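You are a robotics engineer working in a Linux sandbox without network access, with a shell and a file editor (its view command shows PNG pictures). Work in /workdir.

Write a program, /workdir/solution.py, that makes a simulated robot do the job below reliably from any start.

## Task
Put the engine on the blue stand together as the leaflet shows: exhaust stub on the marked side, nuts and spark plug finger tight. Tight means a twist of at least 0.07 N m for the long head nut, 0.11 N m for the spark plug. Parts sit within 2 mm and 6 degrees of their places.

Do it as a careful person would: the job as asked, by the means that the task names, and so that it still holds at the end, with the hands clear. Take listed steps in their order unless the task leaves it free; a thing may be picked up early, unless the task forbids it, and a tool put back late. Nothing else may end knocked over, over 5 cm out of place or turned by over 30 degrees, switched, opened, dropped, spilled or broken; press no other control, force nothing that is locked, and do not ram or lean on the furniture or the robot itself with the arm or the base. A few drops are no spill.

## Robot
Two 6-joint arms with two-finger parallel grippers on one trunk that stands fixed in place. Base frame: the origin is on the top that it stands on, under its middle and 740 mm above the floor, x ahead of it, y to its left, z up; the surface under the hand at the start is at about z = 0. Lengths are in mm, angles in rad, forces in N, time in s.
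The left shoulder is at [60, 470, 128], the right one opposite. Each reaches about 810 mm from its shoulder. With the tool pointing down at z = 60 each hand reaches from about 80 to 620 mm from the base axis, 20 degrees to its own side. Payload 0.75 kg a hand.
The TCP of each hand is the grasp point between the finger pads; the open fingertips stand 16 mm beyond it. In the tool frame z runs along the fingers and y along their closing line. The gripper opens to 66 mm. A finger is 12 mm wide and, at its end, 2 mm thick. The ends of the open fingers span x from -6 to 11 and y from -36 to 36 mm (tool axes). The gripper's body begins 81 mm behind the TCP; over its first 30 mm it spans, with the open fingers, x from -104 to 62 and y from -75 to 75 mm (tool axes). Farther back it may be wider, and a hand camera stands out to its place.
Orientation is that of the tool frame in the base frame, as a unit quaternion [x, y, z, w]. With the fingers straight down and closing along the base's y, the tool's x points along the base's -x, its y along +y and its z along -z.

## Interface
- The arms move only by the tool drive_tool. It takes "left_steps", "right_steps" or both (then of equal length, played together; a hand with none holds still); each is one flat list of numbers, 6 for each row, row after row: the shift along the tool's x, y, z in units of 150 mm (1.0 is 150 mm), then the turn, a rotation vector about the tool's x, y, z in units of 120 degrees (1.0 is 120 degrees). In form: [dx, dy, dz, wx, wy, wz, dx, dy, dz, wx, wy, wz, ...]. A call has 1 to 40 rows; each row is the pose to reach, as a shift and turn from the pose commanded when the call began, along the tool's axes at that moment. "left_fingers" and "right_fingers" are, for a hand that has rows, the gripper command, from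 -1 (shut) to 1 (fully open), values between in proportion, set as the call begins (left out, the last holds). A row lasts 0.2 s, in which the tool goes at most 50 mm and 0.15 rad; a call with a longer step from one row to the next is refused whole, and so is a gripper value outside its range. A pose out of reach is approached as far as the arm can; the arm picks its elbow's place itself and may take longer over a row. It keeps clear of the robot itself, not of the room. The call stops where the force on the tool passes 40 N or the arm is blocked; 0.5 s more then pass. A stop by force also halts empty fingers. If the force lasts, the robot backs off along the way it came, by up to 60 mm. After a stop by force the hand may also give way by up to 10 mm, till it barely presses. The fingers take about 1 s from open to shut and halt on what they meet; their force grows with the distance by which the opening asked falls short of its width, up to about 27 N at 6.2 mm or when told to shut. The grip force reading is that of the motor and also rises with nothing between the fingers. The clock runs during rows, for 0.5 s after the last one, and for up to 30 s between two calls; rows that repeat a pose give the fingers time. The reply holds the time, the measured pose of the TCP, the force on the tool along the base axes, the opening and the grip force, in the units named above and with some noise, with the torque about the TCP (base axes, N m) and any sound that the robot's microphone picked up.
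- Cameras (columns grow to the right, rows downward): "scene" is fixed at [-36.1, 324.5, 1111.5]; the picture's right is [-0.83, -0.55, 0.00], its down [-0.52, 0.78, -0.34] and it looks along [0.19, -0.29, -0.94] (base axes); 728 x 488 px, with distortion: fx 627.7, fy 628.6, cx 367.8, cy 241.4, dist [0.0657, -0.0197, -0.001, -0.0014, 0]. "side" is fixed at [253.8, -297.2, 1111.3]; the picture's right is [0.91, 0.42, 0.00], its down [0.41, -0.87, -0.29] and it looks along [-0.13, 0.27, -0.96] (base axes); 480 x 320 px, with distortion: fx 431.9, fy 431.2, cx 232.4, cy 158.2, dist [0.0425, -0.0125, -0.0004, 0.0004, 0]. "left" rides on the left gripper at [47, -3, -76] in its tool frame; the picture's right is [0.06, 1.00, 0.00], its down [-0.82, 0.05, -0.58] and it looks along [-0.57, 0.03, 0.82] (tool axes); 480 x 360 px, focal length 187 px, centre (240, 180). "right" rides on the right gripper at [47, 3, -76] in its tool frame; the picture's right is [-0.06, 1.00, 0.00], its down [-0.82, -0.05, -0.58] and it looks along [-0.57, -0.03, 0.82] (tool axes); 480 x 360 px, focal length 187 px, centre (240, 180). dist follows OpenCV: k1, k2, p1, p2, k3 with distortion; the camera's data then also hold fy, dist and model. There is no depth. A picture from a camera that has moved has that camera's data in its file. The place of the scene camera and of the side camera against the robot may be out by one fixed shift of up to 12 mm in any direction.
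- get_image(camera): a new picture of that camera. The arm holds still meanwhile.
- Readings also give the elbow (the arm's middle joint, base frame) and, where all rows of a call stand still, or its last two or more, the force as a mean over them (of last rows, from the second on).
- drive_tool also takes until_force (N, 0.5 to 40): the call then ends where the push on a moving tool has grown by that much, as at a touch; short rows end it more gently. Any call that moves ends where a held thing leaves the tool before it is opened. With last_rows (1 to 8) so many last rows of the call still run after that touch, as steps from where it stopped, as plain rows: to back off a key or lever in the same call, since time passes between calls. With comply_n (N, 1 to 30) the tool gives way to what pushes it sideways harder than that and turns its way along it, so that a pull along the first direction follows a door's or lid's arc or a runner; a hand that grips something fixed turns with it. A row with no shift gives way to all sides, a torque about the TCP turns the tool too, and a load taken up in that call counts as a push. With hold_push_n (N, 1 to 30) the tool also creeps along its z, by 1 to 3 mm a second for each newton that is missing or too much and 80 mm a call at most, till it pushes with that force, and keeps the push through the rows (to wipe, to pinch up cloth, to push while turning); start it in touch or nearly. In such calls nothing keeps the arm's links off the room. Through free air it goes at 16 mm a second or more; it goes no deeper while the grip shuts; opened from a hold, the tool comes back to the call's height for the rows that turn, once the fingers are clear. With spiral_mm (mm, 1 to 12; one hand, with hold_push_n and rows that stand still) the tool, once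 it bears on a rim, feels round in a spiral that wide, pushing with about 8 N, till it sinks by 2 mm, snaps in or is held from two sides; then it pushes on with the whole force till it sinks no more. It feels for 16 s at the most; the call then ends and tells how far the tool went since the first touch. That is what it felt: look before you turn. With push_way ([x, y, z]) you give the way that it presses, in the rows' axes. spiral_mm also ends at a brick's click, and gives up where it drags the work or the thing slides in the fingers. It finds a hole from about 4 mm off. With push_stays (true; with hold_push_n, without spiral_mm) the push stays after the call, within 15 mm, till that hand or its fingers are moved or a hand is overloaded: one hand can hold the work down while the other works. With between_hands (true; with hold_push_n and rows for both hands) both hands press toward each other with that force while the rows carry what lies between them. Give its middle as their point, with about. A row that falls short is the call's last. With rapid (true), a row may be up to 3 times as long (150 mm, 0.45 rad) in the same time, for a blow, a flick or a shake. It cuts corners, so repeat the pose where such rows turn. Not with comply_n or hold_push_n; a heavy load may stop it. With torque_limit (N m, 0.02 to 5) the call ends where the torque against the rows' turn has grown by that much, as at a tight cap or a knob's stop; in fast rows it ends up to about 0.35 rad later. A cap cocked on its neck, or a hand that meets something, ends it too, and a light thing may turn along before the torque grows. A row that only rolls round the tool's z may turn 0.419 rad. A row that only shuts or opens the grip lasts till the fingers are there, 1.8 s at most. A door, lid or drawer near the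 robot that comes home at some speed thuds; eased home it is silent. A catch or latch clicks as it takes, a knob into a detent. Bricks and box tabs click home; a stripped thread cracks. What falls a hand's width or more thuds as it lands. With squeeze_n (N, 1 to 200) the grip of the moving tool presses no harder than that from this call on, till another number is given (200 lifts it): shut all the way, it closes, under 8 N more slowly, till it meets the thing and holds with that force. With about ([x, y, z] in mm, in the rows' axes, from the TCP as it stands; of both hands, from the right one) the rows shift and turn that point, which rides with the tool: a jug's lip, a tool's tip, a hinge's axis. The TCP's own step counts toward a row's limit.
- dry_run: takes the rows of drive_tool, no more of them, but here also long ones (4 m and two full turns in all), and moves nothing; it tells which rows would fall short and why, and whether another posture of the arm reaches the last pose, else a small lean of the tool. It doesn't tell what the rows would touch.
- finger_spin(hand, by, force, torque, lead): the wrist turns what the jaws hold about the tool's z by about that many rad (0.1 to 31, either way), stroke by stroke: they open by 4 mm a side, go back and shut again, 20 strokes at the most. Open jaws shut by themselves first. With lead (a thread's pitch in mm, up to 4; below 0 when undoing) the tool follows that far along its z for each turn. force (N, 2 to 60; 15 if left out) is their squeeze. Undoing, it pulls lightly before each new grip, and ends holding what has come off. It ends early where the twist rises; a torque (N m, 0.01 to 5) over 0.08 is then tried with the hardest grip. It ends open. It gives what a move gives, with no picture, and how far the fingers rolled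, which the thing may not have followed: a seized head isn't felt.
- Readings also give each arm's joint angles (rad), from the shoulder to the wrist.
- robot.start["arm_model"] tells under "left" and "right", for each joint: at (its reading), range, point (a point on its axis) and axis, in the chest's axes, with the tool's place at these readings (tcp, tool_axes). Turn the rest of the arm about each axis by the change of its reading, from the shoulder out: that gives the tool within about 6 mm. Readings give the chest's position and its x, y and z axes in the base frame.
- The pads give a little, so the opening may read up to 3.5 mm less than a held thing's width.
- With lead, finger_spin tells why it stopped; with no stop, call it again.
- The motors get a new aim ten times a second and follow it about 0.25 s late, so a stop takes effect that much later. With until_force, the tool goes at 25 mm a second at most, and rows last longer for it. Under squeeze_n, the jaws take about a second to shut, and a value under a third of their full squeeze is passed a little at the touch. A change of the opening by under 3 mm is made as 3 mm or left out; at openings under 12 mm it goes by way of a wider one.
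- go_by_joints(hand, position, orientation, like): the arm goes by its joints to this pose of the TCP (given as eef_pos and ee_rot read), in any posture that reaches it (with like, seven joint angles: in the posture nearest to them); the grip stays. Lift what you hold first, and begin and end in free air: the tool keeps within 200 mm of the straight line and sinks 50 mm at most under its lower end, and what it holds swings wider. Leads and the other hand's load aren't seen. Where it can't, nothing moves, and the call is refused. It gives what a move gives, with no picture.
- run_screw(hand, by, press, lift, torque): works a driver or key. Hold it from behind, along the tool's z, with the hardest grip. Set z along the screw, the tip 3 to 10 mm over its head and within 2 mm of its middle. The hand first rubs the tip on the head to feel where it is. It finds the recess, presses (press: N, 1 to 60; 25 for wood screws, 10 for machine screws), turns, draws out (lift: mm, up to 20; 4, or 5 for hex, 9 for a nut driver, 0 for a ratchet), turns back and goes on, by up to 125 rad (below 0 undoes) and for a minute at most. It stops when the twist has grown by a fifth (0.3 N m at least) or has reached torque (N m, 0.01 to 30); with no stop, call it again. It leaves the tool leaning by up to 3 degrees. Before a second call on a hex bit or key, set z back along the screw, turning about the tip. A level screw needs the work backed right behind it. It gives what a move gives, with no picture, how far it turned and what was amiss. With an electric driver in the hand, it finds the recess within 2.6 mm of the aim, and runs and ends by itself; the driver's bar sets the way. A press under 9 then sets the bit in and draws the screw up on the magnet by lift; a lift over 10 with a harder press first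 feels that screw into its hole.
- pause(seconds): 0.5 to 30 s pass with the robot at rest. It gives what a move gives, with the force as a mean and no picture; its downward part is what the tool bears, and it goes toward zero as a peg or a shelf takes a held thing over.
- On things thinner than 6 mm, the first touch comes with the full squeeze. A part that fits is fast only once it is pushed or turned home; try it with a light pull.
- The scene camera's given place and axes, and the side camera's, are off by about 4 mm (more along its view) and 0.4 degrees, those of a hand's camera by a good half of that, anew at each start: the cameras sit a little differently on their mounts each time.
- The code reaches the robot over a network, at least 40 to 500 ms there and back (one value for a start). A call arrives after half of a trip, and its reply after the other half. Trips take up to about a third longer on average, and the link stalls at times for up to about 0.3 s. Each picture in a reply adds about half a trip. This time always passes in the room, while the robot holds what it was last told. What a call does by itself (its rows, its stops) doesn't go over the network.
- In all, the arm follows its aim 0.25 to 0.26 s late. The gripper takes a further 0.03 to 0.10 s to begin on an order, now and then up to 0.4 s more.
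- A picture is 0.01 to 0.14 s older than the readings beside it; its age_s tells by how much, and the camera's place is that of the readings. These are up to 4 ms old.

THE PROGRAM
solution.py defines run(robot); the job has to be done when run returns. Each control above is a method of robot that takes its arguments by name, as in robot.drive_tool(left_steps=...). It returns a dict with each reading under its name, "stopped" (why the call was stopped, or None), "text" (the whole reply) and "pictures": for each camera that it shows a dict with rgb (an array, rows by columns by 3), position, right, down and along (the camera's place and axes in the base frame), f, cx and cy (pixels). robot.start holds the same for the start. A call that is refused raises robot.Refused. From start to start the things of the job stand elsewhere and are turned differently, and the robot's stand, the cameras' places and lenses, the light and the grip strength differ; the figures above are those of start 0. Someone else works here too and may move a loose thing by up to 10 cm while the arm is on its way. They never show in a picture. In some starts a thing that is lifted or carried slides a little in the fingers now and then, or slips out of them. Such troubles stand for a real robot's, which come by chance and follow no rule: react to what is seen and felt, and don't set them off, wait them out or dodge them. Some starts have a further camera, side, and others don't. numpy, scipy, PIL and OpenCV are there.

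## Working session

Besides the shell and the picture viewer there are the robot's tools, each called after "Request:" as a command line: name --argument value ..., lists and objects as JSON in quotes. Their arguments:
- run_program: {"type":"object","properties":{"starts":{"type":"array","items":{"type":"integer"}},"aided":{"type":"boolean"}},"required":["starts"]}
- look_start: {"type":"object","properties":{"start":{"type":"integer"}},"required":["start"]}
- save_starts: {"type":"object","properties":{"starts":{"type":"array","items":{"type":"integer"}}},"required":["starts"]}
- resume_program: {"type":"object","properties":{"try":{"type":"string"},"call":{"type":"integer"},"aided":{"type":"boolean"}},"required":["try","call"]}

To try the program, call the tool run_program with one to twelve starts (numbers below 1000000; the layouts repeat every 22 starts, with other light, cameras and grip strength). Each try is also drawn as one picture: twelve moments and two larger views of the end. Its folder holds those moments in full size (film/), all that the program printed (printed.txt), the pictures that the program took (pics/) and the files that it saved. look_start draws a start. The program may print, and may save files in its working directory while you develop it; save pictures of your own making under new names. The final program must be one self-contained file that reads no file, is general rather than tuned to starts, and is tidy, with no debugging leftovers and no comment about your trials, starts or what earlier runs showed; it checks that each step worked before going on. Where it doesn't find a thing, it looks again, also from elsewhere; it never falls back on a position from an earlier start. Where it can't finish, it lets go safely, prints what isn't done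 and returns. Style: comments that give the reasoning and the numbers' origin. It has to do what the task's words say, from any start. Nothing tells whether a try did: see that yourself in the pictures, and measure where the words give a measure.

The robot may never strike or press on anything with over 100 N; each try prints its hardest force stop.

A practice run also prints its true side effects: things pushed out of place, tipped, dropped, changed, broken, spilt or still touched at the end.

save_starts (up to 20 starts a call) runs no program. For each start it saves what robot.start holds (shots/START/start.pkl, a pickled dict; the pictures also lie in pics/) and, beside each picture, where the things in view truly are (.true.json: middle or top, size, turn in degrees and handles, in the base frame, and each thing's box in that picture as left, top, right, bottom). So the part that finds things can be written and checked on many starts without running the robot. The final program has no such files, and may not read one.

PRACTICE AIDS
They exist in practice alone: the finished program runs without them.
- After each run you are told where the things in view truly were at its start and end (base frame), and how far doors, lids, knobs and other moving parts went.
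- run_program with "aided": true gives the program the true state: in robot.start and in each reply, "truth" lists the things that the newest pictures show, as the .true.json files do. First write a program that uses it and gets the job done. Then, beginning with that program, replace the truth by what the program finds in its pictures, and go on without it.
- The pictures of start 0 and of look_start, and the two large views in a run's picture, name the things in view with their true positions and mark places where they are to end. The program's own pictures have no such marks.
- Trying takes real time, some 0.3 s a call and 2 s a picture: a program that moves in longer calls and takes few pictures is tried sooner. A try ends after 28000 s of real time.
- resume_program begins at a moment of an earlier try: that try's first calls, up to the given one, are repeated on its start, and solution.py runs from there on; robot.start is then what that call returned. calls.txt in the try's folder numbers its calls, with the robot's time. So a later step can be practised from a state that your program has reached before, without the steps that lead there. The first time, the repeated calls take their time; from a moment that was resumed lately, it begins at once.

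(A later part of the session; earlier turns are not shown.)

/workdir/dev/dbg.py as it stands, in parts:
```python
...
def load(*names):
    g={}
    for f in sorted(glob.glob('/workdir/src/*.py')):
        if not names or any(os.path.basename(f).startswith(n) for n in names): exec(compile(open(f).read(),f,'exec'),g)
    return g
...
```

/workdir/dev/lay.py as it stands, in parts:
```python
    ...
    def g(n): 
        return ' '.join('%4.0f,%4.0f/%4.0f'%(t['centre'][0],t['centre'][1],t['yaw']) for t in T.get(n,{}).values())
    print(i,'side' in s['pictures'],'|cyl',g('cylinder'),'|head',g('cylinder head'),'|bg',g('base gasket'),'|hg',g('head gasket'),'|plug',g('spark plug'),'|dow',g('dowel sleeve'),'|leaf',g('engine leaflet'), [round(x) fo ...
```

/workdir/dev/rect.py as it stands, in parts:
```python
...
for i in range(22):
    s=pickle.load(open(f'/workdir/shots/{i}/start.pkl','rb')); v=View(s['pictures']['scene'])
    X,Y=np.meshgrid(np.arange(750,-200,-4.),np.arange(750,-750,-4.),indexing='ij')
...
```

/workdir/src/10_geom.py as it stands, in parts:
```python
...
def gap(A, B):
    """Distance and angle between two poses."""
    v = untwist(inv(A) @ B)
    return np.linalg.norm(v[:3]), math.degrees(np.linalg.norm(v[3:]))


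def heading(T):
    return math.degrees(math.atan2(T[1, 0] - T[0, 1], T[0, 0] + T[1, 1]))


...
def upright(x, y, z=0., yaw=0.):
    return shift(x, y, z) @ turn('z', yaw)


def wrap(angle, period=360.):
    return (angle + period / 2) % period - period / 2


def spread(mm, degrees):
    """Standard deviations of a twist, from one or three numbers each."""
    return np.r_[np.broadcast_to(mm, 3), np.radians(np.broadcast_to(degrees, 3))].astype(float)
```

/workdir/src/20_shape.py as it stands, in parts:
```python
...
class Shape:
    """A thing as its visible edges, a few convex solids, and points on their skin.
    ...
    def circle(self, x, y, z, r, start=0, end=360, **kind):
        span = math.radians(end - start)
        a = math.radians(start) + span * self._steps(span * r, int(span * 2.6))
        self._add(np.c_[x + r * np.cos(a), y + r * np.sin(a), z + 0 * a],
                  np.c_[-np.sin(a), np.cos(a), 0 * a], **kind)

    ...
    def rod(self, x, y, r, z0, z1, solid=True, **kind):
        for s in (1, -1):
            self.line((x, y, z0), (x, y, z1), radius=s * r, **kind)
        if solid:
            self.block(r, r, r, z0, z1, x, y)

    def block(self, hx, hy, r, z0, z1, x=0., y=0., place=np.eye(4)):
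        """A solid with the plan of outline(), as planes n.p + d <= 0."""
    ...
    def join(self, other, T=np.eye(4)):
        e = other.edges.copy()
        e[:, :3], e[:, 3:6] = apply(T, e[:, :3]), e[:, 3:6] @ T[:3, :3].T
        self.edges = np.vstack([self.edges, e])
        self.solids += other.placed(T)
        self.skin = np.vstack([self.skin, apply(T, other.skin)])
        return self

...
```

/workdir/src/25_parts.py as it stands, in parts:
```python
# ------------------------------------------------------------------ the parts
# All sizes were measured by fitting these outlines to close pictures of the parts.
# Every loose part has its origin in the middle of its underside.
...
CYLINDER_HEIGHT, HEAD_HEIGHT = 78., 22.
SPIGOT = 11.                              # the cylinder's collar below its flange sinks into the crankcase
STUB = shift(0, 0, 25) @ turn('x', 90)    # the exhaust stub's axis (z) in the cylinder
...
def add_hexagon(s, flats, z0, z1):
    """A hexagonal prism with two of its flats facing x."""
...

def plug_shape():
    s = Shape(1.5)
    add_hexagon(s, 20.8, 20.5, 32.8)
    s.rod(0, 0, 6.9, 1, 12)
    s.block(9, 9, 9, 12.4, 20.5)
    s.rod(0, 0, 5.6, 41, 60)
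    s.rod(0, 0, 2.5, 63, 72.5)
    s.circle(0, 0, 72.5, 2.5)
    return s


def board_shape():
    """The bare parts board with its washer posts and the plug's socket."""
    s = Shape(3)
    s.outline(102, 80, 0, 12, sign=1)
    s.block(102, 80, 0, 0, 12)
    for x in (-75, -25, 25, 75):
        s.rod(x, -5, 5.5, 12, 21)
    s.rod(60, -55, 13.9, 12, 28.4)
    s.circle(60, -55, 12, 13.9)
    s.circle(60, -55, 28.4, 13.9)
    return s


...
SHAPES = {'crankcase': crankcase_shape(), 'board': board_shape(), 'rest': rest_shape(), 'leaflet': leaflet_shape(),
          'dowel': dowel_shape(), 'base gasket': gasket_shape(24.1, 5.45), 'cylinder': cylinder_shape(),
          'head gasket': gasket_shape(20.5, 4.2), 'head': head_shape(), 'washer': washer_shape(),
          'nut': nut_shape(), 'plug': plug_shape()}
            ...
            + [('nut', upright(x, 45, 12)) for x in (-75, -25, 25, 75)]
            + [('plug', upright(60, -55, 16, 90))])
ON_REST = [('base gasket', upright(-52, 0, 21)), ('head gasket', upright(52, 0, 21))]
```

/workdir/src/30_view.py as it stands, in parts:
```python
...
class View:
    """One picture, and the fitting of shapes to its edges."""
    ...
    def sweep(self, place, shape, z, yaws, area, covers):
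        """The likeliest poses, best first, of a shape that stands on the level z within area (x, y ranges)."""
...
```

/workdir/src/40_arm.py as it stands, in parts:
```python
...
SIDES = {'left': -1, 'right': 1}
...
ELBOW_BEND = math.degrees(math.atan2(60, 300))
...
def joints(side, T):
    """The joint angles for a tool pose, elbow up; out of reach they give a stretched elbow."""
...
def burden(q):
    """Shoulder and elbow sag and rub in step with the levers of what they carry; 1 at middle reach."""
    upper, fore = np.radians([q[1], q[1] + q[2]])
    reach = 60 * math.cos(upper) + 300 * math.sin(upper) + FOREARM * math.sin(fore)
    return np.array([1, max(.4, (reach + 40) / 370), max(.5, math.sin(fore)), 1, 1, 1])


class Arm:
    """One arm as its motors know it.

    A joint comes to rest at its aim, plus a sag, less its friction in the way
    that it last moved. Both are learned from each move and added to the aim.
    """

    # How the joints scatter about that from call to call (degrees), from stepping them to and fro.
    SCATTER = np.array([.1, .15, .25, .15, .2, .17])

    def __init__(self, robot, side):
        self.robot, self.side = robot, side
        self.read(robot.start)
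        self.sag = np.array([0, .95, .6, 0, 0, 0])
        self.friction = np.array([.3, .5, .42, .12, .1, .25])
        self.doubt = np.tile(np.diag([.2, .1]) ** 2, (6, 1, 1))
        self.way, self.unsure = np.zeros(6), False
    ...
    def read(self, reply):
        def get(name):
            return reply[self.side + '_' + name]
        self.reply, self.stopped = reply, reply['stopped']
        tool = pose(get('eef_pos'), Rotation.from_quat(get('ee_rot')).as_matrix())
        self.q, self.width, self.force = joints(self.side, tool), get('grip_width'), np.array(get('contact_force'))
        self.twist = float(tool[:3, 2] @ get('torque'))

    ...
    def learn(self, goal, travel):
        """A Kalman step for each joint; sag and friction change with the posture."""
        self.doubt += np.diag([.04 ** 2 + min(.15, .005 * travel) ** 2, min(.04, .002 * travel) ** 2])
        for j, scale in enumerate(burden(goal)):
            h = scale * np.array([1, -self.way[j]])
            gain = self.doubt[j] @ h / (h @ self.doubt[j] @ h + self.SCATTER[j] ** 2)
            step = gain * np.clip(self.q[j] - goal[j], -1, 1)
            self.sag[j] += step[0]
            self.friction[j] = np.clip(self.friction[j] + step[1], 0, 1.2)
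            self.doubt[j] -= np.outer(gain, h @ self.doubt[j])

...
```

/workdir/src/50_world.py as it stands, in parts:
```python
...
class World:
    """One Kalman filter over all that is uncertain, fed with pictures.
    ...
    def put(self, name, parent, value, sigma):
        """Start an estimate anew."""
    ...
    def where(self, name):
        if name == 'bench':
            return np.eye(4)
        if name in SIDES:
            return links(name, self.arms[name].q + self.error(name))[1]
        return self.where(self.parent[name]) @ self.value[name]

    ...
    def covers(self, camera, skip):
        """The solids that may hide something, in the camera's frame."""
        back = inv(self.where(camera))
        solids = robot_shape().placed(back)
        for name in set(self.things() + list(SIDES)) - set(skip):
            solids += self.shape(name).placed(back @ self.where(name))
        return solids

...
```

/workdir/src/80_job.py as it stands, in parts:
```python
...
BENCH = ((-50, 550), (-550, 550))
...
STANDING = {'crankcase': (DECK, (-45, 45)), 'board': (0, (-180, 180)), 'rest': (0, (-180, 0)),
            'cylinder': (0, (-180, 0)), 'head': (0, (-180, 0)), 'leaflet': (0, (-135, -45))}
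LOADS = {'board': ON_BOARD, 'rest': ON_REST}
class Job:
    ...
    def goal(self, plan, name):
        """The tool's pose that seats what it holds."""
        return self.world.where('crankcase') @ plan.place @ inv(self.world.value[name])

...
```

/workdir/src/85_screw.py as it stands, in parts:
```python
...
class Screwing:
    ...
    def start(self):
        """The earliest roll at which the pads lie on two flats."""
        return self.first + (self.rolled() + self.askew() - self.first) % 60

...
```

```bash
cd /workdir
python3 - <<'E'
p='src/25_parts.py'; s=open(p).read()
a=s.index('def plug_shape'); b=s.index('def board_shape')
s=s[:a]+'''def plug_shape():
    s = Shape(1.5)
    s.circle(0, 0, 2.6, 7)
    s.rod(0, 0, 7, 2.6, 11)
    s.block(9.3, 9.3, 9.3, 12.4, 20.7)
    add_hexagon(s, 20.6, 20.7, 31.3)
    s.circle(0, 0, 31.3, 8.7)
    s.block(6.5, 6.5, 6.5, 31.3, 36)
    s.rod(0, 0, 6.1, 36, 46)
    s.rod(0, 0, 5.5, 46, 59.5)
    s.circle(0, 0, 62.3, 2.4)
    s.rod(0, 0, 2.4, 62.3, 66)
    s.block(2.4, 2.4, 2.4, 66, 72.4)
    s.circle(0, 0, 72.4, 2, weight=2)
    return s


'''+s[b:]
s=s.replace("('plug', upright(60, -55, 16, 90))","('plug', upright(60, -55, 16))")
open(p,'w').write(s)
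p='src/40_arm.py'; s=open(p).read()
s=s.replace("SCATTER = np.array([.1, .15, .25, .15, .2, .17])","SCATTER = np.array([.1, .12, .16, .15, .17, .17])")
s=s.replace("""        for j, scale in enumerate(burden(goal)):
            h = scale * np.array([1, -self.way[j]])
            gain = self.doubt[j] @ h / (h @ self.doubt[j] @ h + self.SCATTER[j] ** 2)""","""        # Near the stretched elbow, half a millimetre of reach is a large turn of three joints.
        stretch = np.array([0, .06, .12, 0, .06, 0]) / math.sin(math.radians(goal[2] - ELBOW_BEND) / 2)
        for j, scale in enumerate(burden(goal)):
            h = scale * np.array([1, -self.way[j]])
            gain = self.doubt[j] @ h / (h @ self.doubt[j] @ h + self.SCATTER[j] ** 2 + stretch[j] ** 2)""")
open(p,'w').write(s)
E
cat > dev/sv.py <<'E'
from dbg import *
import json,time
globals().update(load())
NAME={'cylinder':'cylinder','head':'cylinder head','board':'engine parts board','rest':'gasket rest','leaflet':'engine leaflet'}
for i in map(int,sys.argv[1:]):
    class R: start=pickle.load(open(f'/workdir/shots/{i}/start.pkl','rb'))
    truth={}
    for k in (i,i%22,i%22+22):
      for f in glob.glob(f'/workdir/shots/{k}/pics/*.true.json'):
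        for t in json.load(open(f))['things']: truth[t['name']]=t
    W=World({s:Arm(R,s) for s in SIDES})
    views={n+' camera':View(p) for n,p in sorted(R.start['pictures'].items(),key=lambda p:p[0] in SIDES)}
    for c,v in views.items():
        if c.split()[0] not in SIDES: W.put(c,'bench',v.place,spread(8,.4))
    for name,(z,yaws) in STANDING.items():
        shape=Shape().join(SHAPES[name])
        for part,T in LOADS.get(name,()): shape.join(SHAPES[part],T)
        line='%2d %-9s'%(i,name); t=truth.get(NAME.get(name)); best=(0,None)
        for c,v in views.items():
            t0=time.process_time()
            F=v.sweep(W.where(c),shape,z,yaws,BENCH,W.covers(c,[name]))
            if not F: line+=' | %s none'%c[:2]; continue
            sh,T=F[0]; second=next((f[0] for f in F if gap(f[1],T)[0]>25),0)
            err='%4.0f/%4.0f'%(math.dist(T[:2,3],t['centre'][:2]),wrap(heading(T)-t['yaw'])) if t else '(%3.0f,%4.0f)'%tuple(T[:2,3])
            line+=' | %s %.2f %.2f %s %2.0fs'%(c[:2],sh,second,err,time.process_time()-t0)
        print(line,flush=True)
E
cd dev; (python3 sv.py 0 1 2 3 4 5 6 7 8 9 10 11 > /tmp/sv1.txt &  python3 sv.py 12 13 14 15 16 17 18 19 20 21 22 23 > /tmp/sv2.txt; wait); cat /tmp/sv1.txt /tmp/sv2.txt | sort -k2,2 -k1,1n
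```

```text
Still running in the background as job /tmp/bash_jobs.1000/4b3723edf3c0 (pid 4405).
```

```bash
cat /tmp/bash_jobs.1000/4b3723edf3c0/stdout | sed 's/  */ /g; s/ [0-9]*s |/ |/g'; cat /tmp/bash_jobs.1000/4b3723edf3c0/stderr
```

```text
 0 board | sc 0.66 0.38 9/ -0 | si 0.66 0.33 8/ -0 | ri 0.14 0.11 545/ 77 | le 0.28 0.26 343/ -45 6s
 1 board | sc 0.70 0.43 ( 76,-203) | si 0.60 0.41 ( 73,-221) | ri 0.14 0.11 (542,-602) | le 0.18 0.17 (208, 393) 5s
 2 board | sc 0.51 0.34 (119,-223) | si 0.72 0.39 (119,-210) | ri 0.46 0.30 (128,-227) | le 0.27 0.25 (630, 296) 5s
 3 board | sc 0.66 0.33 (135,-262) | si 0.39 0.38 (779,-351) | ri 0.14 0.12 (552,-533) | le 0.26 0.26 (592, 524) 6s
 4 board | sc 0.63 0.39 10/ -0 | si 0.64 0.36 9/ -1 | ri 0.20 0.20 341/ 56 | le 0.24 0.23 566/ 141 5s
 5 board | sc 0.70 0.42 (168,-171) | si 0.51 0.27 (179,-178) | ri 0.18 0.17 (187,-141) | le 0.30 0.24 (538, 368) 7s
 6 board | sc 0.63 0.39 9/ 0 | si 0.45 0.31 10/ 0 | ri 0.49 0.36 27/ 1 | le 0.18 0.16 608/ -67 6s
 7 board | sc 0.53 0.34 (131,-244) | si 0.48 0.38 (132,-240) | ri 0.15 0.14 (161,-245) | le 0.22 0.22 (198, 310) 5s
 8 board | sc 0.68 0.41 8/ -0 | si 0.58 0.32 10/ -0 | ri 0.37 0.30 41/ 3 | le 0.25 0.20 396/ 66 6s
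 9 board | sc 0.57 0.36 (113,-234) | si 0.45 0.32 ( 88,-213) | ri 0.13 0.13 (243, 2) | le 0.26 0.26 (212, 153) 6s
10 board | sc 0.62 0.36 (258,-233) | si 0.50 0.30 (264,-239) | ri 0.41 0.32 (244,-295) | le 0.34 0.32 (615, 528) 6s
11 board | sc 0.69 0.39 6/ -1 | si 0.47 0.36 10/ -0 | ri 0.46 0.32 3/ -0 | le 0.27 0.21 761/ 165 6s
12 board | sc 0.60 0.37 15/ 0 | si 0.52 0.39 18/ -0 | ri 0.49 0.34 6/ -0 | le 0.28 0.24 500/ 95 6s
13 board | sc 0.68 0.46 14/ -0 | si 0.53 0.35 9/ 1 | ri 0.22 0.21 34/ -26 | le 0.26 0.25 651/ 162 6s
14 board | sc 0.67 0.40 5/ 0 | si 0.70 0.38 9/ 0 | ri 0.17 0.16 421/-145 | le 0.18 0.17 312/-172 6s
15 board | sc 0.67 0.33 3/ -0 | si 0.54 0.31 8/ -0 | ri 0.48 0.34 6/ 3 | le 0.27 0.24 695/ 1 6s
16 board | sc 0.65 0.42 7/ -0 | si 0.40 0.36 825/ -92 | ri 0.69 0.44 1/ 7 | le 0.22 0.21 594/-114 5s
17 board | sc 0.55 0.33 (111,-249) | si 0.69 0.44 (118,-251) | ri 0.25 0.24 (381, 146) | le 0.24 0.24 (171, 365) 5s
18 board | sc 0.69 0.43 3/ 1 | si 0.32 0.31 82/ -62 | ri 0.46 0.37 36/ -93 | le 0.23 0.22 639/ -66 6s
19 board | sc 0.66 0.32 ( 29,-216) | si 0.60 0.34 ( 31,-223) | ri 0.08 0.07 (468, 46) | le 0.25 0.24 (565, 396) 6s
20 board | sc 0.66 0.33 9/ -0 | si 0.51 0.43 22/ -1 | ri 0.27 0.24 32/ 1 | le 0.25 0.20 698/-148 5s
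21 board | sc 0.68 0.40 2/ -0 | si 0.42 0.36 744/-103 | ri 0.54 0.33 22/ -2 | le 0.34 0.30 307/ -1 5s
22 board | sc 0.64 0.38 11/ -0 | si 0.33 0.28 7/ 8 | ri 0.22 0.20 83/ 3 | le 0.26 0.24 352/ 81 6s
23 board | sc 0.65 0.42 ( 70,-220) | si 0.65 0.45 ( 65,-227) | ri 0.18 0.17 (274, 77) | le 0.22 0.22 (248, 106) 5s
 0 crankcase | sc 0.67 0.31 (192, 18) | si 0.71 0.33 (193, 17) | ri 0.17 0.11 (189,-300) | le 0.29 0.26 (468, 376) 2s
 1 crankcase | sc 0.74 0.40 (207, 39) | si 0.59 0.32 (201, 17) | ri 0.19 0.18 (453,-596) | le 0.28 0.21 (455, 383) 2s
 2 crankcase | sc 0.62 0.26 (193, 9) | si 0.77 0.40 (192, 20) | ri 0.30 0.27 (193, -5) | le 0.33 0.30 (400, 448) 2s
 3 crankcase | sc 0.68 0.32 (192, 14) | si 0.69 0.46 (188, 25) | ri 0.20 0.15 (538,-643) | le 0.29 0.25 (533, 68) 2s
 4 crankcase | sc 0.66 0.36 (195, 29) | si 0.63 0.35 (197, 28) | ri 0.35 0.23 (217, -15) | le 0.34 0.22 (450, 386) 2s
 5 crankcase | sc 0.74 0.31 (196, 29) | si 0.58 0.30 (209, 22) | ri 0.21 0.16 (213,-208) | le 0.30 0.28 (443, 451) 2s
 6 crankcase | sc 0.66 0.33 (192, 25) | si 0.54 0.30 (187, 34) | ri 0.23 0.18 (235,-260) | le 0.21 0.17 (457, 385) 2s
 7 crankcase | sc 0.64 0.36 (199, 10) | si 0.65 0.42 (198, 10) | ri 0.14 0.12 (198,-284) | le 0.36 0.33 (475, 369) 2s
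 8 crankcase | sc 0.70 0.40 (192, 14) | si 0.62 0.30 (191, 16) | ri 0.30 0.25 (191, 16) | le 0.29 0.26 (517, 349) 1s
 9 crankcase | sc 0.66 0.31 (191, 18) | si 0.40 0.35 (900, 118) | ri 0.17 0.09 (250,-108) | le 0.36 0.34 (427, 460) 2s
10 crankcase | sc 0.67 0.32 (195, 26) | si 0.56 0.33 (197, 26) | ri 0.24 0.17 (280,-296) | le 0.37 0.32 (524, 503) 2s
11 crankcase | sc 0.77 0.00 (206, 17) | si 0.50 0.28 (193, 32) | ri 0.34 0.23 (202, 18) | le 0.27 0.27 (457, 365) 2s
12 crankcase | sc 0.65 0.32 (198, 35) | si 0.57 0.31 (187, 39) | ri 0.30 0.15 (203, 27) | le 0.32 0.27 (446, 417) 2s
13 crankcase | sc 0.71 0.30 (188, 19) | si 0.59 0.27 (192, 28) | ri 0.20 0.14 (214,-193) | le 0.32 0.29 (450, 436) 2s
14 crankcase | sc 0.75 0.32 (199, -23) | si 0.75 0.32 (193, -26) | ri 0.14 0.14 (260,-153) | le 0.20 0.17 (463, 359) 1s
15 crankcase | sc 0.67 0.30 (201, 18) | si 0.53 0.33 (194, 33) | ri 0.22 0.17 (251,-314) | le 0.30 0.27 (513, 438) 2s
16 crankcase | sc 0.67 0.32 (207, -77) | si 0.45 0.39 (852, -47) | ri 0.43 0.21 (173, -90) | le 0.25 0.25 (561, 153) 1s
17 crankcase | sc 0.66 0.37 (204, 18) | si 0.74 0.36 (212, 16) | ri 0.20 0.15 (281, -17) | le 0.36 0.27 (444, 396) 1s
18 crankcase | sc 0.72 0.32 (202, -79) | si 0.63 0.27 (203, -82) | ri 0.36 0.22 (214,-104) | le 0.26 0.21 (425, 385) 2s
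19 crankcase | sc 0.62 0.38 (139, -27) | si 0.63 0.30 (135, -29) | ri 0.22 0.16 (525,-262) | le 0.26 0.23 (457, 373) 2s
20 crankcase | sc 0.67 0.31 (207, 18) | si 0.57 0.35 (219, 10) | ri 0.23 0.21 (257,-265) | le 0.31 0.30 (450, 380) 2s
21 crankcase | sc 0.69 0.28 (198, 23) | si 0.75 0.00 (186, 20) | ri 0.22 0.12 (255,-317) | le 0.29 0.27 (397, 359) 2s
22 crankcase | sc 0.71 0.25 (211, 22) | si 0.58 0.30 (207, 28) | ri 0.26 0.16 (190,-265) | le 0.32 0.28 (468, 349) 2s
23 crankcase | sc 0.68 0.33 (198, 21) | si 0.64 0.43 (194, 17) | ri 0.19 0.18 (556,-519) | le 0.33 0.25 (459, 376) 2s
 0 cylinder | sc 0.86 0.43 3/ 0 | si 0.88 0.49 3/ 0 | ri 0.33 0.21 431/ 12 | le 0.89 0.34 21/ 3 1s
 1 cylinder | sc 0.44 0.39 173/ -33 | si 0.87 0.13 8/ -0 | ri 0.26 0.19 217/ -8 | le 0.39 0.26 9/ -2 1s
 2 cylinder | sc 0.81 0.42 9/ -1 | si 0.93 0.54 5/ -0 | ri 0.34 0.32 164/ 66 | le 0.43 0.33 25/ 2 1s
 3 cylinder | sc 0.85 0.52 5/ 0 | si 0.65 0.44 3/ 1 | ri 0.22 0.19 820/ -88 | le 0.31 0.27 28/ 1 1s
 4 cylinder | sc 0.93 0.45 10/ 0 | si 0.91 0.29 11/ -0 | ri 0.31 0.30 532/ -2 | le 0.57 0.33 11/ 1 1s
 5 cylinder | sc 0.92 0.54 13/ 1 | si 0.66 0.36 14/ -3 | ri 0.30 0.25 390/ 53 | le 0.64 0.29 12/ -2 1s
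 6 cylinder | sc 0.84 0.50 9/ -1 | si 0.80 0.37 15/ 0 | ri 0.31 0.31 382/ -59 | le 0.38 0.28 8/ -3 1s
 7 cylinder | sc 0.87 0.45 10/ -0 | si 0.90 0.48 7/ 0 | ri 0.27 0.25 500/-114 | le 0.88 0.34 4/ -0 1s
 8 cylinder | sc 0.85 0.52 8/ -0 | si 0.64 0.41 9/ -1 | ri 0.31 0.30 547/ 60 | le 0.79 0.28 19/ -6 1s
 9 cylinder | sc 0.79 0.43 3/ -1 | si 0.55 0.38 831/-106 | ri 0.26 0.25 251/ -9 | le 0.63 0.32 15/ -1 1s
10 cylinder | sc 0.74 0.46 9/ 1 | si 0.41 0.35 314/ -85 | ri 0.33 0.29 563/ -75 | le 0.86 0.35 13/ 4 1s
11 cylinder | sc 0.93 0.45 13/ -0 | si 0.46 0.43 258/ 25 | ri 0.28 0.26 416/ -19 | le 0.84 0.32 15/ 2 1s
12 cylinder | sc 0.80 0.47 14/ -0 | si 0.41 0.39 333/ 60 | ri 0.31 0.29 460/ 10 | le 0.84 0.37 23/ 3 1s
13 cylinder | sc 0.86 0.53 6/ -0 | si 0.40 0.31 195/ -15 | ri 0.31 0.27 444/-100 | le 0.54 0.29 2/ -2 1s
14 cylinder | sc 0.82 0.50 6/ 1 | si 0.87 0.56 3/ 0 | ri 0.24 0.22 287/ 120 | le 0.38 0.26 20/ -3 1s
15 cylinder | sc 0.86 0.43 7/ 0 | si 0.47 0.37 10/ -1 | ri 0.33 0.26 528/-104 | le 0.70 0.33 20/ 2 1s
16 cylinder | sc 0.74 0.49 13/ -0 | si 0.52 0.34 25/ 4 | ri 0.39 0.30 459/ -12 | le 0.45 0.27 18/ 2 1s
17 cylinder | sc 0.87 0.45 10/ 0 | si 0.91 0.51 16/ 0 | ri 0.32 0.27 466/ 62 | le 0.43 0.29 32/ -2 1s
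18 cylinder | sc 0.85 0.50 6/ -0 | si 0.81 0.41 8/ -1 | ri 0.36 0.34 592/ -88 | le 0.41 0.26 15/ -2 1s
19 cylinder | sc 0.82 0.46 8/ 0 | si 0.59 0.37 6/ -1 | ri 0.28 0.27 315/ -3 | le 0.28 0.28 383/ -95 1s
20 cylinder | sc 0.80 0.45 13/ 1 | si 0.47 0.40 190/ -62 | ri 0.35 0.32 506/ -57 | le 0.34 0.30 20/ -2 1s
21 cylinder | sc 0.81 0.42 7/ -0 | si 0.46 0.39 10/ -2 | ri 0.30 0.28 471/ -35 | le 0.42 0.33 36/ 5 1s
22 cylinder | sc 0.84 0.44 18/ -0 | si 0.80 0.26 12/ 0 | ri 0.36 0.28 408/ 12 | le 0.85 0.37 16/ 3 1s
23 cylinder | sc 0.43 0.38 4/ -1 | si 0.83 0.45 3/ -0 | ri 0.32 0.29 463/ -85 | le 0.47 0.29 16/ -0 1s
 0 head | sc 0.83 0.30 8/ 0 | si 0.73 0.31 8/ 0 | ri 0.13 0.13 652/ -70 | le 0.79 0.36 4/ 3 2s
 1 head | sc 0.76 0.35 27/ -1 | si 0.76 0.24 6/ -0 | ri 0.13 0.12 322/ 41 | le 0.62 0.36 9/ -1 2s
 2 head | sc 0.73 0.29 11/ -1 | si 0.74 0.42 9/ -0 | ri 0.21 0.20 244/ -12 | le 0.76 0.27 17/ 1 2s
 3 head | sc 0.75 0.33 9/ 0 | si 0.36 0.21 565/ 98 | ri 0.16 0.13 962/ 0 | le 0.23 0.22 382/ 44 2s
 4 head | sc 0.71 0.28 11/ 0 | si 0.78 0.20 9/ 0 | ri 0.22 0.17 332/ -1 | le 0.58 0.35 9/ 1 2s
 5 head | sc 0.79 0.34 12/ 0 | si 0.35 0.29 589/ -30 | ri 0.16 0.14 472/ -23 | le 0.71 0.42 6/ -2 2s
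 6 head | sc 0.70 0.33 10/ 0 | si 0.36 0.24 226/ -76 | ri 0.16 0.15 300/ 66 | le 0.57 0.35 9/ -2 2s
 7 head | sc 0.79 0.35 10/ 0 | si 0.80 0.00 9/ 0 | ri 0.18 0.16 288/ -49 | le 0.72 0.44 5/ 0 2s
 8 head | sc 0.77 0.37 12/ 0 | si 0.40 0.28 196/ -54 | ri 0.18 0.18 751/ -1 | le 0.53 0.25 12/ -6 2s
 9 head | sc 0.75 0.32 8/ -0 | si 0.27 0.19 270/ 39 | ri 0.17 0.16 339/ 66 | le 0.71 0.36 17/ -2 2s
10 head | sc 0.68 0.36 8/ 0 | si 0.32 0.21 191/ -98 | ri 0.19 0.18 642/ 36 | le 0.70 0.33 1/ 4 2s
11 head | sc 0.79 0.32 10/ 0 | si 0.23 0.23 455/ -3 | ri 0.19 0.16 294/ -70 | le 0.68 0.00 6/ 3 2s
12 head | sc 0.72 0.32 13/ 0 | si 0.26 0.22 394/ -16 | ri 0.19 0.18 223/ 68 | le 0.75 0.41 10/ 4 2s
13 head | sc 0.78 0.35 9/ -1 | si 0.54 0.28 9/ 0 | ri 0.16 0.16 565/ -96 | le 0.72 0.33 4/ -2 2s
14 head | sc 0.82 0.30 8/ 0 | si 0.74 0.00 7/ -0 | ri 0.17 0.14 323/ -58 | le 0.49 0.29 16/ -1 1s
15 head | sc 0.72 0.34 2/ -1 | si 0.27 0.23 208/ 61 | ri 0.19 0.15 618/ -76 | le 0.75 0.32 12/ 2 2s
16 head | sc 0.68 0.33 8/ -1 | si 0.31 0.28 422/ 45 | ri 0.20 0.20 268/ -85 | le 0.74 0.44 6/ 2 2s
17 head | sc 0.80 0.34 5/ -0 | si 0.81 0.41 11/ -0 | ri 0.21 0.20 299/ 94 | le 0.48 0.29 26/ 2 2s
18 head | sc 0.78 0.35 1/ 1 | si 0.42 0.25 184/ -40 | ri 0.27 0.21 280/ -70 | le 0.59 0.21 8/ -2 2s
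19 head | sc 0.53 0.28 14/ -1 | si 0.31 0.22 509/ -48 | ri 0.16 0.14 934/ 91 | le 0.51 0.25 6/ -0 2s
20 head | sc 0.72 0.32 7/ 1 | si 0.30 0.24 633/ -73 | ri 0.20 0.19 603/ -8 | le 0.65 0.26 18/ -2 2s
21 head | sc 0.76 0.39 4/ -0 | si 0.32 0.30 256/ -0 | ri 0.17 0.17 655/ -7 | le 0.79 0.00 23/ -4 2s
22 head | sc 0.78 0.31 14/ 0 | si 0.71 0.18 7/ 1 | ri 0.24 0.23 318/ 34 | le 0.69 0.29 3/ 3 2s
23 head | sc 0.57 0.30 5/ -0 | si 0.74 0.48 8/ -0 | ri 0.16 0.16 659/ -82 | le 0.79 0.48 15/ -1 2s
 0 leaflet | sc 0.70 0.62 5/ 0 | si 0.65 0.64 10/ 0 | ri 0.60 0.47 597/ -4 | le 0.69 0.51 22/ 3 1s
 1 leaflet | sc 0.61 0.55 440/ 15 | si 0.61 0.60 68/ 0 | ri 0.62 0.52 671/ 15 | le 0.76 0.61 13/ 0 1s
 2 leaflet | sc 0.73 0.65 11/ -0 | si 0.92 0.90 455/ 1 | ri 0.58 0.57 623/ 4 | le 0.67 0.63 15/ 0 1s
 3 leaflet | sc 0.70 0.56 4/ 0 | si 0.53 0.51 520/ -16 | ri 0.05 0.05 656/ 18 | le 0.82 0.68 19/ 2 1s
 4 leaflet | sc 0.75 0.66 9/ -0 | si 0.65 0.64 14/ -0 | ri 0.35 0.31 466/ 33 | le 0.70 0.61 12/ 0 1s
 5 leaflet | sc 0.78 0.61 10/ -0 | si 0.51 0.40 575/ -6 | ri 0.61 0.47 689/ -8 | le 0.79 0.63 8/ -3 2s
 6 leaflet | sc 0.71 0.58 (479, 255) | si 0.48 0.47 ( 12, 102) | ri 0.60 0.60 (726,-341) | le 0.67 0.66 (472, 241) 1s
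 7 leaflet | sc 0.70 0.58 12/ -0 | si 0.65 0.59 113/ -0 | ri 0.41 0.40 377/ 4 | le 0.74 0.56 7/ -0 1s
 8 leaflet | sc 0.77 0.68 9/ 1 | si 0.51 0.49 702/ 2 | ri 0.56 0.54 719/ -31 | le 0.77 0.63 22/ -5 1s
 9 leaflet | sc 0.69 0.60 6/ -0 | si 0.53 0.53 547/ -1 | ri 0.14 0.08 703/ -10 | le 0.82 0.64 21/ -1 2s
10 leaflet | sc 0.77 0.64 8/ -0 | si 0.60 0.59 17/ -0 | ri 0.61 0.55 726/ -10 | le 0.77 0.67 13/ 3 1s
11 leaflet | sc 0.69 0.59 11/ -0 | si 0.52 0.51 8/ 0 | ri 0.61 0.60 648/ 4 | le 0.73 0.60 11/ 2 1s
12 leaflet | sc 0.63 0.53 (476, 231) | si 0.47 0.44 ( 11, 32) | ri 0.60 0.50 (740,-311) | le 0.72 0.54 (497, 233) 1s
13 leaflet | sc 0.80 0.55 7/ -0 | si 0.54 0.53 422/ -12 | ri 0.61 0.61 756/ -16 | le 0.76 0.67 13/ -1 1s
14 leaflet | sc 0.70 0.58 (506, 155) | si 0.90 0.84 ( 43,-120) | ri 0.24 0.23 (390,-215) | le 0.63 0.54 (507, 156) 1s
15 leaflet | sc 0.85 0.62 5/ -0 | si 0.60 0.54 19/ -1 | ri 0.44 0.29 858/ -4 | le 0.80 0.57 18/ 2 1s
16 leaflet | sc 0.71 0.53 (473, 141) | si 0.55 0.51 ( 9, 180) | ri 0.65 0.51 (739,-273) | le 0.64 0.56 (478, 161) 1s
17 leaflet | sc 0.72 0.59 7/ 0 | si 0.72 0.53 14/ 0 | ri 0.39 0.34 70/ -5 | le 0.74 0.63 31/ 1 1s
18 leaflet | sc 0.65 0.59 (460, 187) | si 0.60 0.48 (453, 558) | ri 0.63 0.62 (727,-337) | le 0.69 0.61 (453, 195) 1s
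19 leaflet | sc 0.68 0.42 9/ 0 | si 0.56 0.54 509/ -8 | ri 0.11 0.11 440/ -10 | le 0.75 0.67 7/ 0 1s
20 leaflet | sc 0.75 0.64 9/ 0 | si 0.59 0.52 272/ 42 | ri 0.18 0.15 393/ 36 | le 0.70 0.69 11/ -3 1s
21 leaflet | sc 0.68 0.58 (489, 256) | si 0.61 0.55 (717,-262) | ri 0.28 0.28 (406,-147) | le 0.70 0.58 (486, 223) 2s
22 leaflet | sc 0.67 0.55 17/ -0 | si 0.60 0.58 371/ 41 | ri 0.34 0.34 63/ 1 | le 0.72 0.54 21/ 3 2s
23 leaflet | sc 0.54 0.54 163/ -10 | si 0.62 0.62 98/ -0 | ri 0.62 0.56 623/ 15 | le 0.81 0.64 20/ -0 1s
 0 rest | sc 0.86 0.40 ( 81, 199) | si 0.80 0.38 ( 82, 198) | ri 0.19 0.18 (147,-290) | le 0.40 0.33 (172, 386) 2s
 1 rest | sc 0.76 0.45 ( 66, 230) | si 0.40 0.40 (216, 161) | ri 0.16 0.11 (227, -26) | le 0.37 0.26 (203, 369) 2s
 2 rest | sc 0.83 0.38 ( 40, 170) | si 0.87 0.44 ( 39, 180) | ri 0.32 0.29 (224, 45) | le 0.36 0.34 (196, 300) 2s
 3 rest | sc 0.83 0.43 ( 41, 156) | si 0.46 0.45 (528,-149) | ri 0.21 0.19 (488,-598) | le 0.31 0.29 (596, 472) 2s
 4 rest | sc 0.79 0.47 10/ 0 | si 0.43 0.41 9/ 1 | ri 0.29 0.26 295/ -85 | le 0.34 0.26 198/ 71 2s
 5 rest | sc 0.88 0.44 ( 69, 242) | si 0.59 0.40 ( 80, 237) | ri 0.25 0.22 (201,-185) | le 0.38 0.32 (190, 393) 2s
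 6 rest | sc 0.84 0.50 ( 33, 246) | si 0.70 0.49 ( 29, 251) | ri 0.24 0.24 (218,-241) | le 0.36 0.25 (186, 397) 2s
 7 rest | sc 0.85 0.41 ( 86, 187) | si 0.79 0.39 ( 84, 186) | ri 0.21 0.20 (310, 76) | le 0.34 0.32 (174, 356) 2s
 8 rest | sc 0.84 0.50 ( 25, 231) | si 0.73 0.46 ( 28, 228) | ri 0.27 0.27 (223, 87) | le 0.22 0.19 (218, 134) 2s
 9 rest | sc 0.83 0.39 ( 70, 201) | si 0.58 0.54 (1212,-137) | ri 0.20 0.19 (257, 12) | le 0.30 0.28 (250, 113) 2s
10 rest | sc 0.82 0.52 ( 17, 271) | si 0.50 0.38 ( 21, 268) | ri 0.27 0.25 (292,-274) | le 0.36 0.25 (171, 367) 2s
11 rest | sc 0.84 0.38 ( 88, 238) | si 0.44 0.41 ( 77, 248) | ri 0.24 0.23 (186,-123) | le 0.38 0.23 (186, 401) 2s
12 rest | sc 0.80 0.51 ( 12, 253) | si 0.71 0.50 ( 7, 251) | ri 0.24 0.22 (197,-163) | le 0.40 0.26 (196, 337) 2s
13 rest | sc 0.85 0.42 ( 24, 161) | si 0.62 0.35 ( 29, 166) | ri 0.26 0.24 (221,-179) | le 0.34 0.32 (174, 353) 2s
14 rest | sc 0.87 0.48 ( 46, 208) | si 0.78 0.44 ( 42, 205) | ri 0.22 0.21 (475, 63) | le 0.32 0.27 (217, 221) 2s
15 rest | sc 0.80 0.51 ( 26, 250) | si 0.49 0.39 ( 26, 257) | ri 0.21 0.21 (248,-240) | le 0.39 0.37 (216, 346) 2s
16 rest | sc 0.82 0.42 ( 61, 199) | si 0.62 0.56 (1111,-271) | ri 0.31 0.26 (284,-274) | le 0.38 0.34 (188, 292) 2s
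17 rest | sc 0.84 0.53 ( 51, 249) | si 0.86 0.50 ( 57, 249) | ri 0.30 0.26 (361, 82) | le 0.30 0.28 (214, 288) 2s
18 rest | sc 0.84 0.42 ( 66, 201) | si 0.74 0.51 ( 66, 201) | ri 0.37 0.37 (235, -59) | le 0.36 0.22 (210, 245) 2s
19 rest | sc 0.69 0.42 ( -3, 224) | si 0.49 0.47 (359,-207) | ri 0.19 0.19 (477, 67) | le 0.35 0.28 (623, 462) 2s
20 rest | sc 0.79 0.43 ( 61, 218) | si 0.57 0.48 ( 70, 213) | ri 0.29 0.26 (249,-187) | le 0.30 0.25 (176, 428) 2s
21 rest | sc 0.66 0.39 ( 33, 192) | si 0.63 0.40 ( 25, 192) | ri 0.26 0.22 (305,-248) | le 0.43 0.40 (493, 360) 2s
22 rest | sc 0.85 0.39 (102, 203) | si 0.63 0.37 ( 97, 199) | ri 0.25 0.23 (447, 192) | le 0.36 0.31 (166, 382) 2s
23 rest | sc 0.62 0.42 ( 57, 211) | si 0.51 0.46 (201, 112) | ri 0.23 0.21 (107,-286) | le 0.42 0.41 (207, 363) 2s
```

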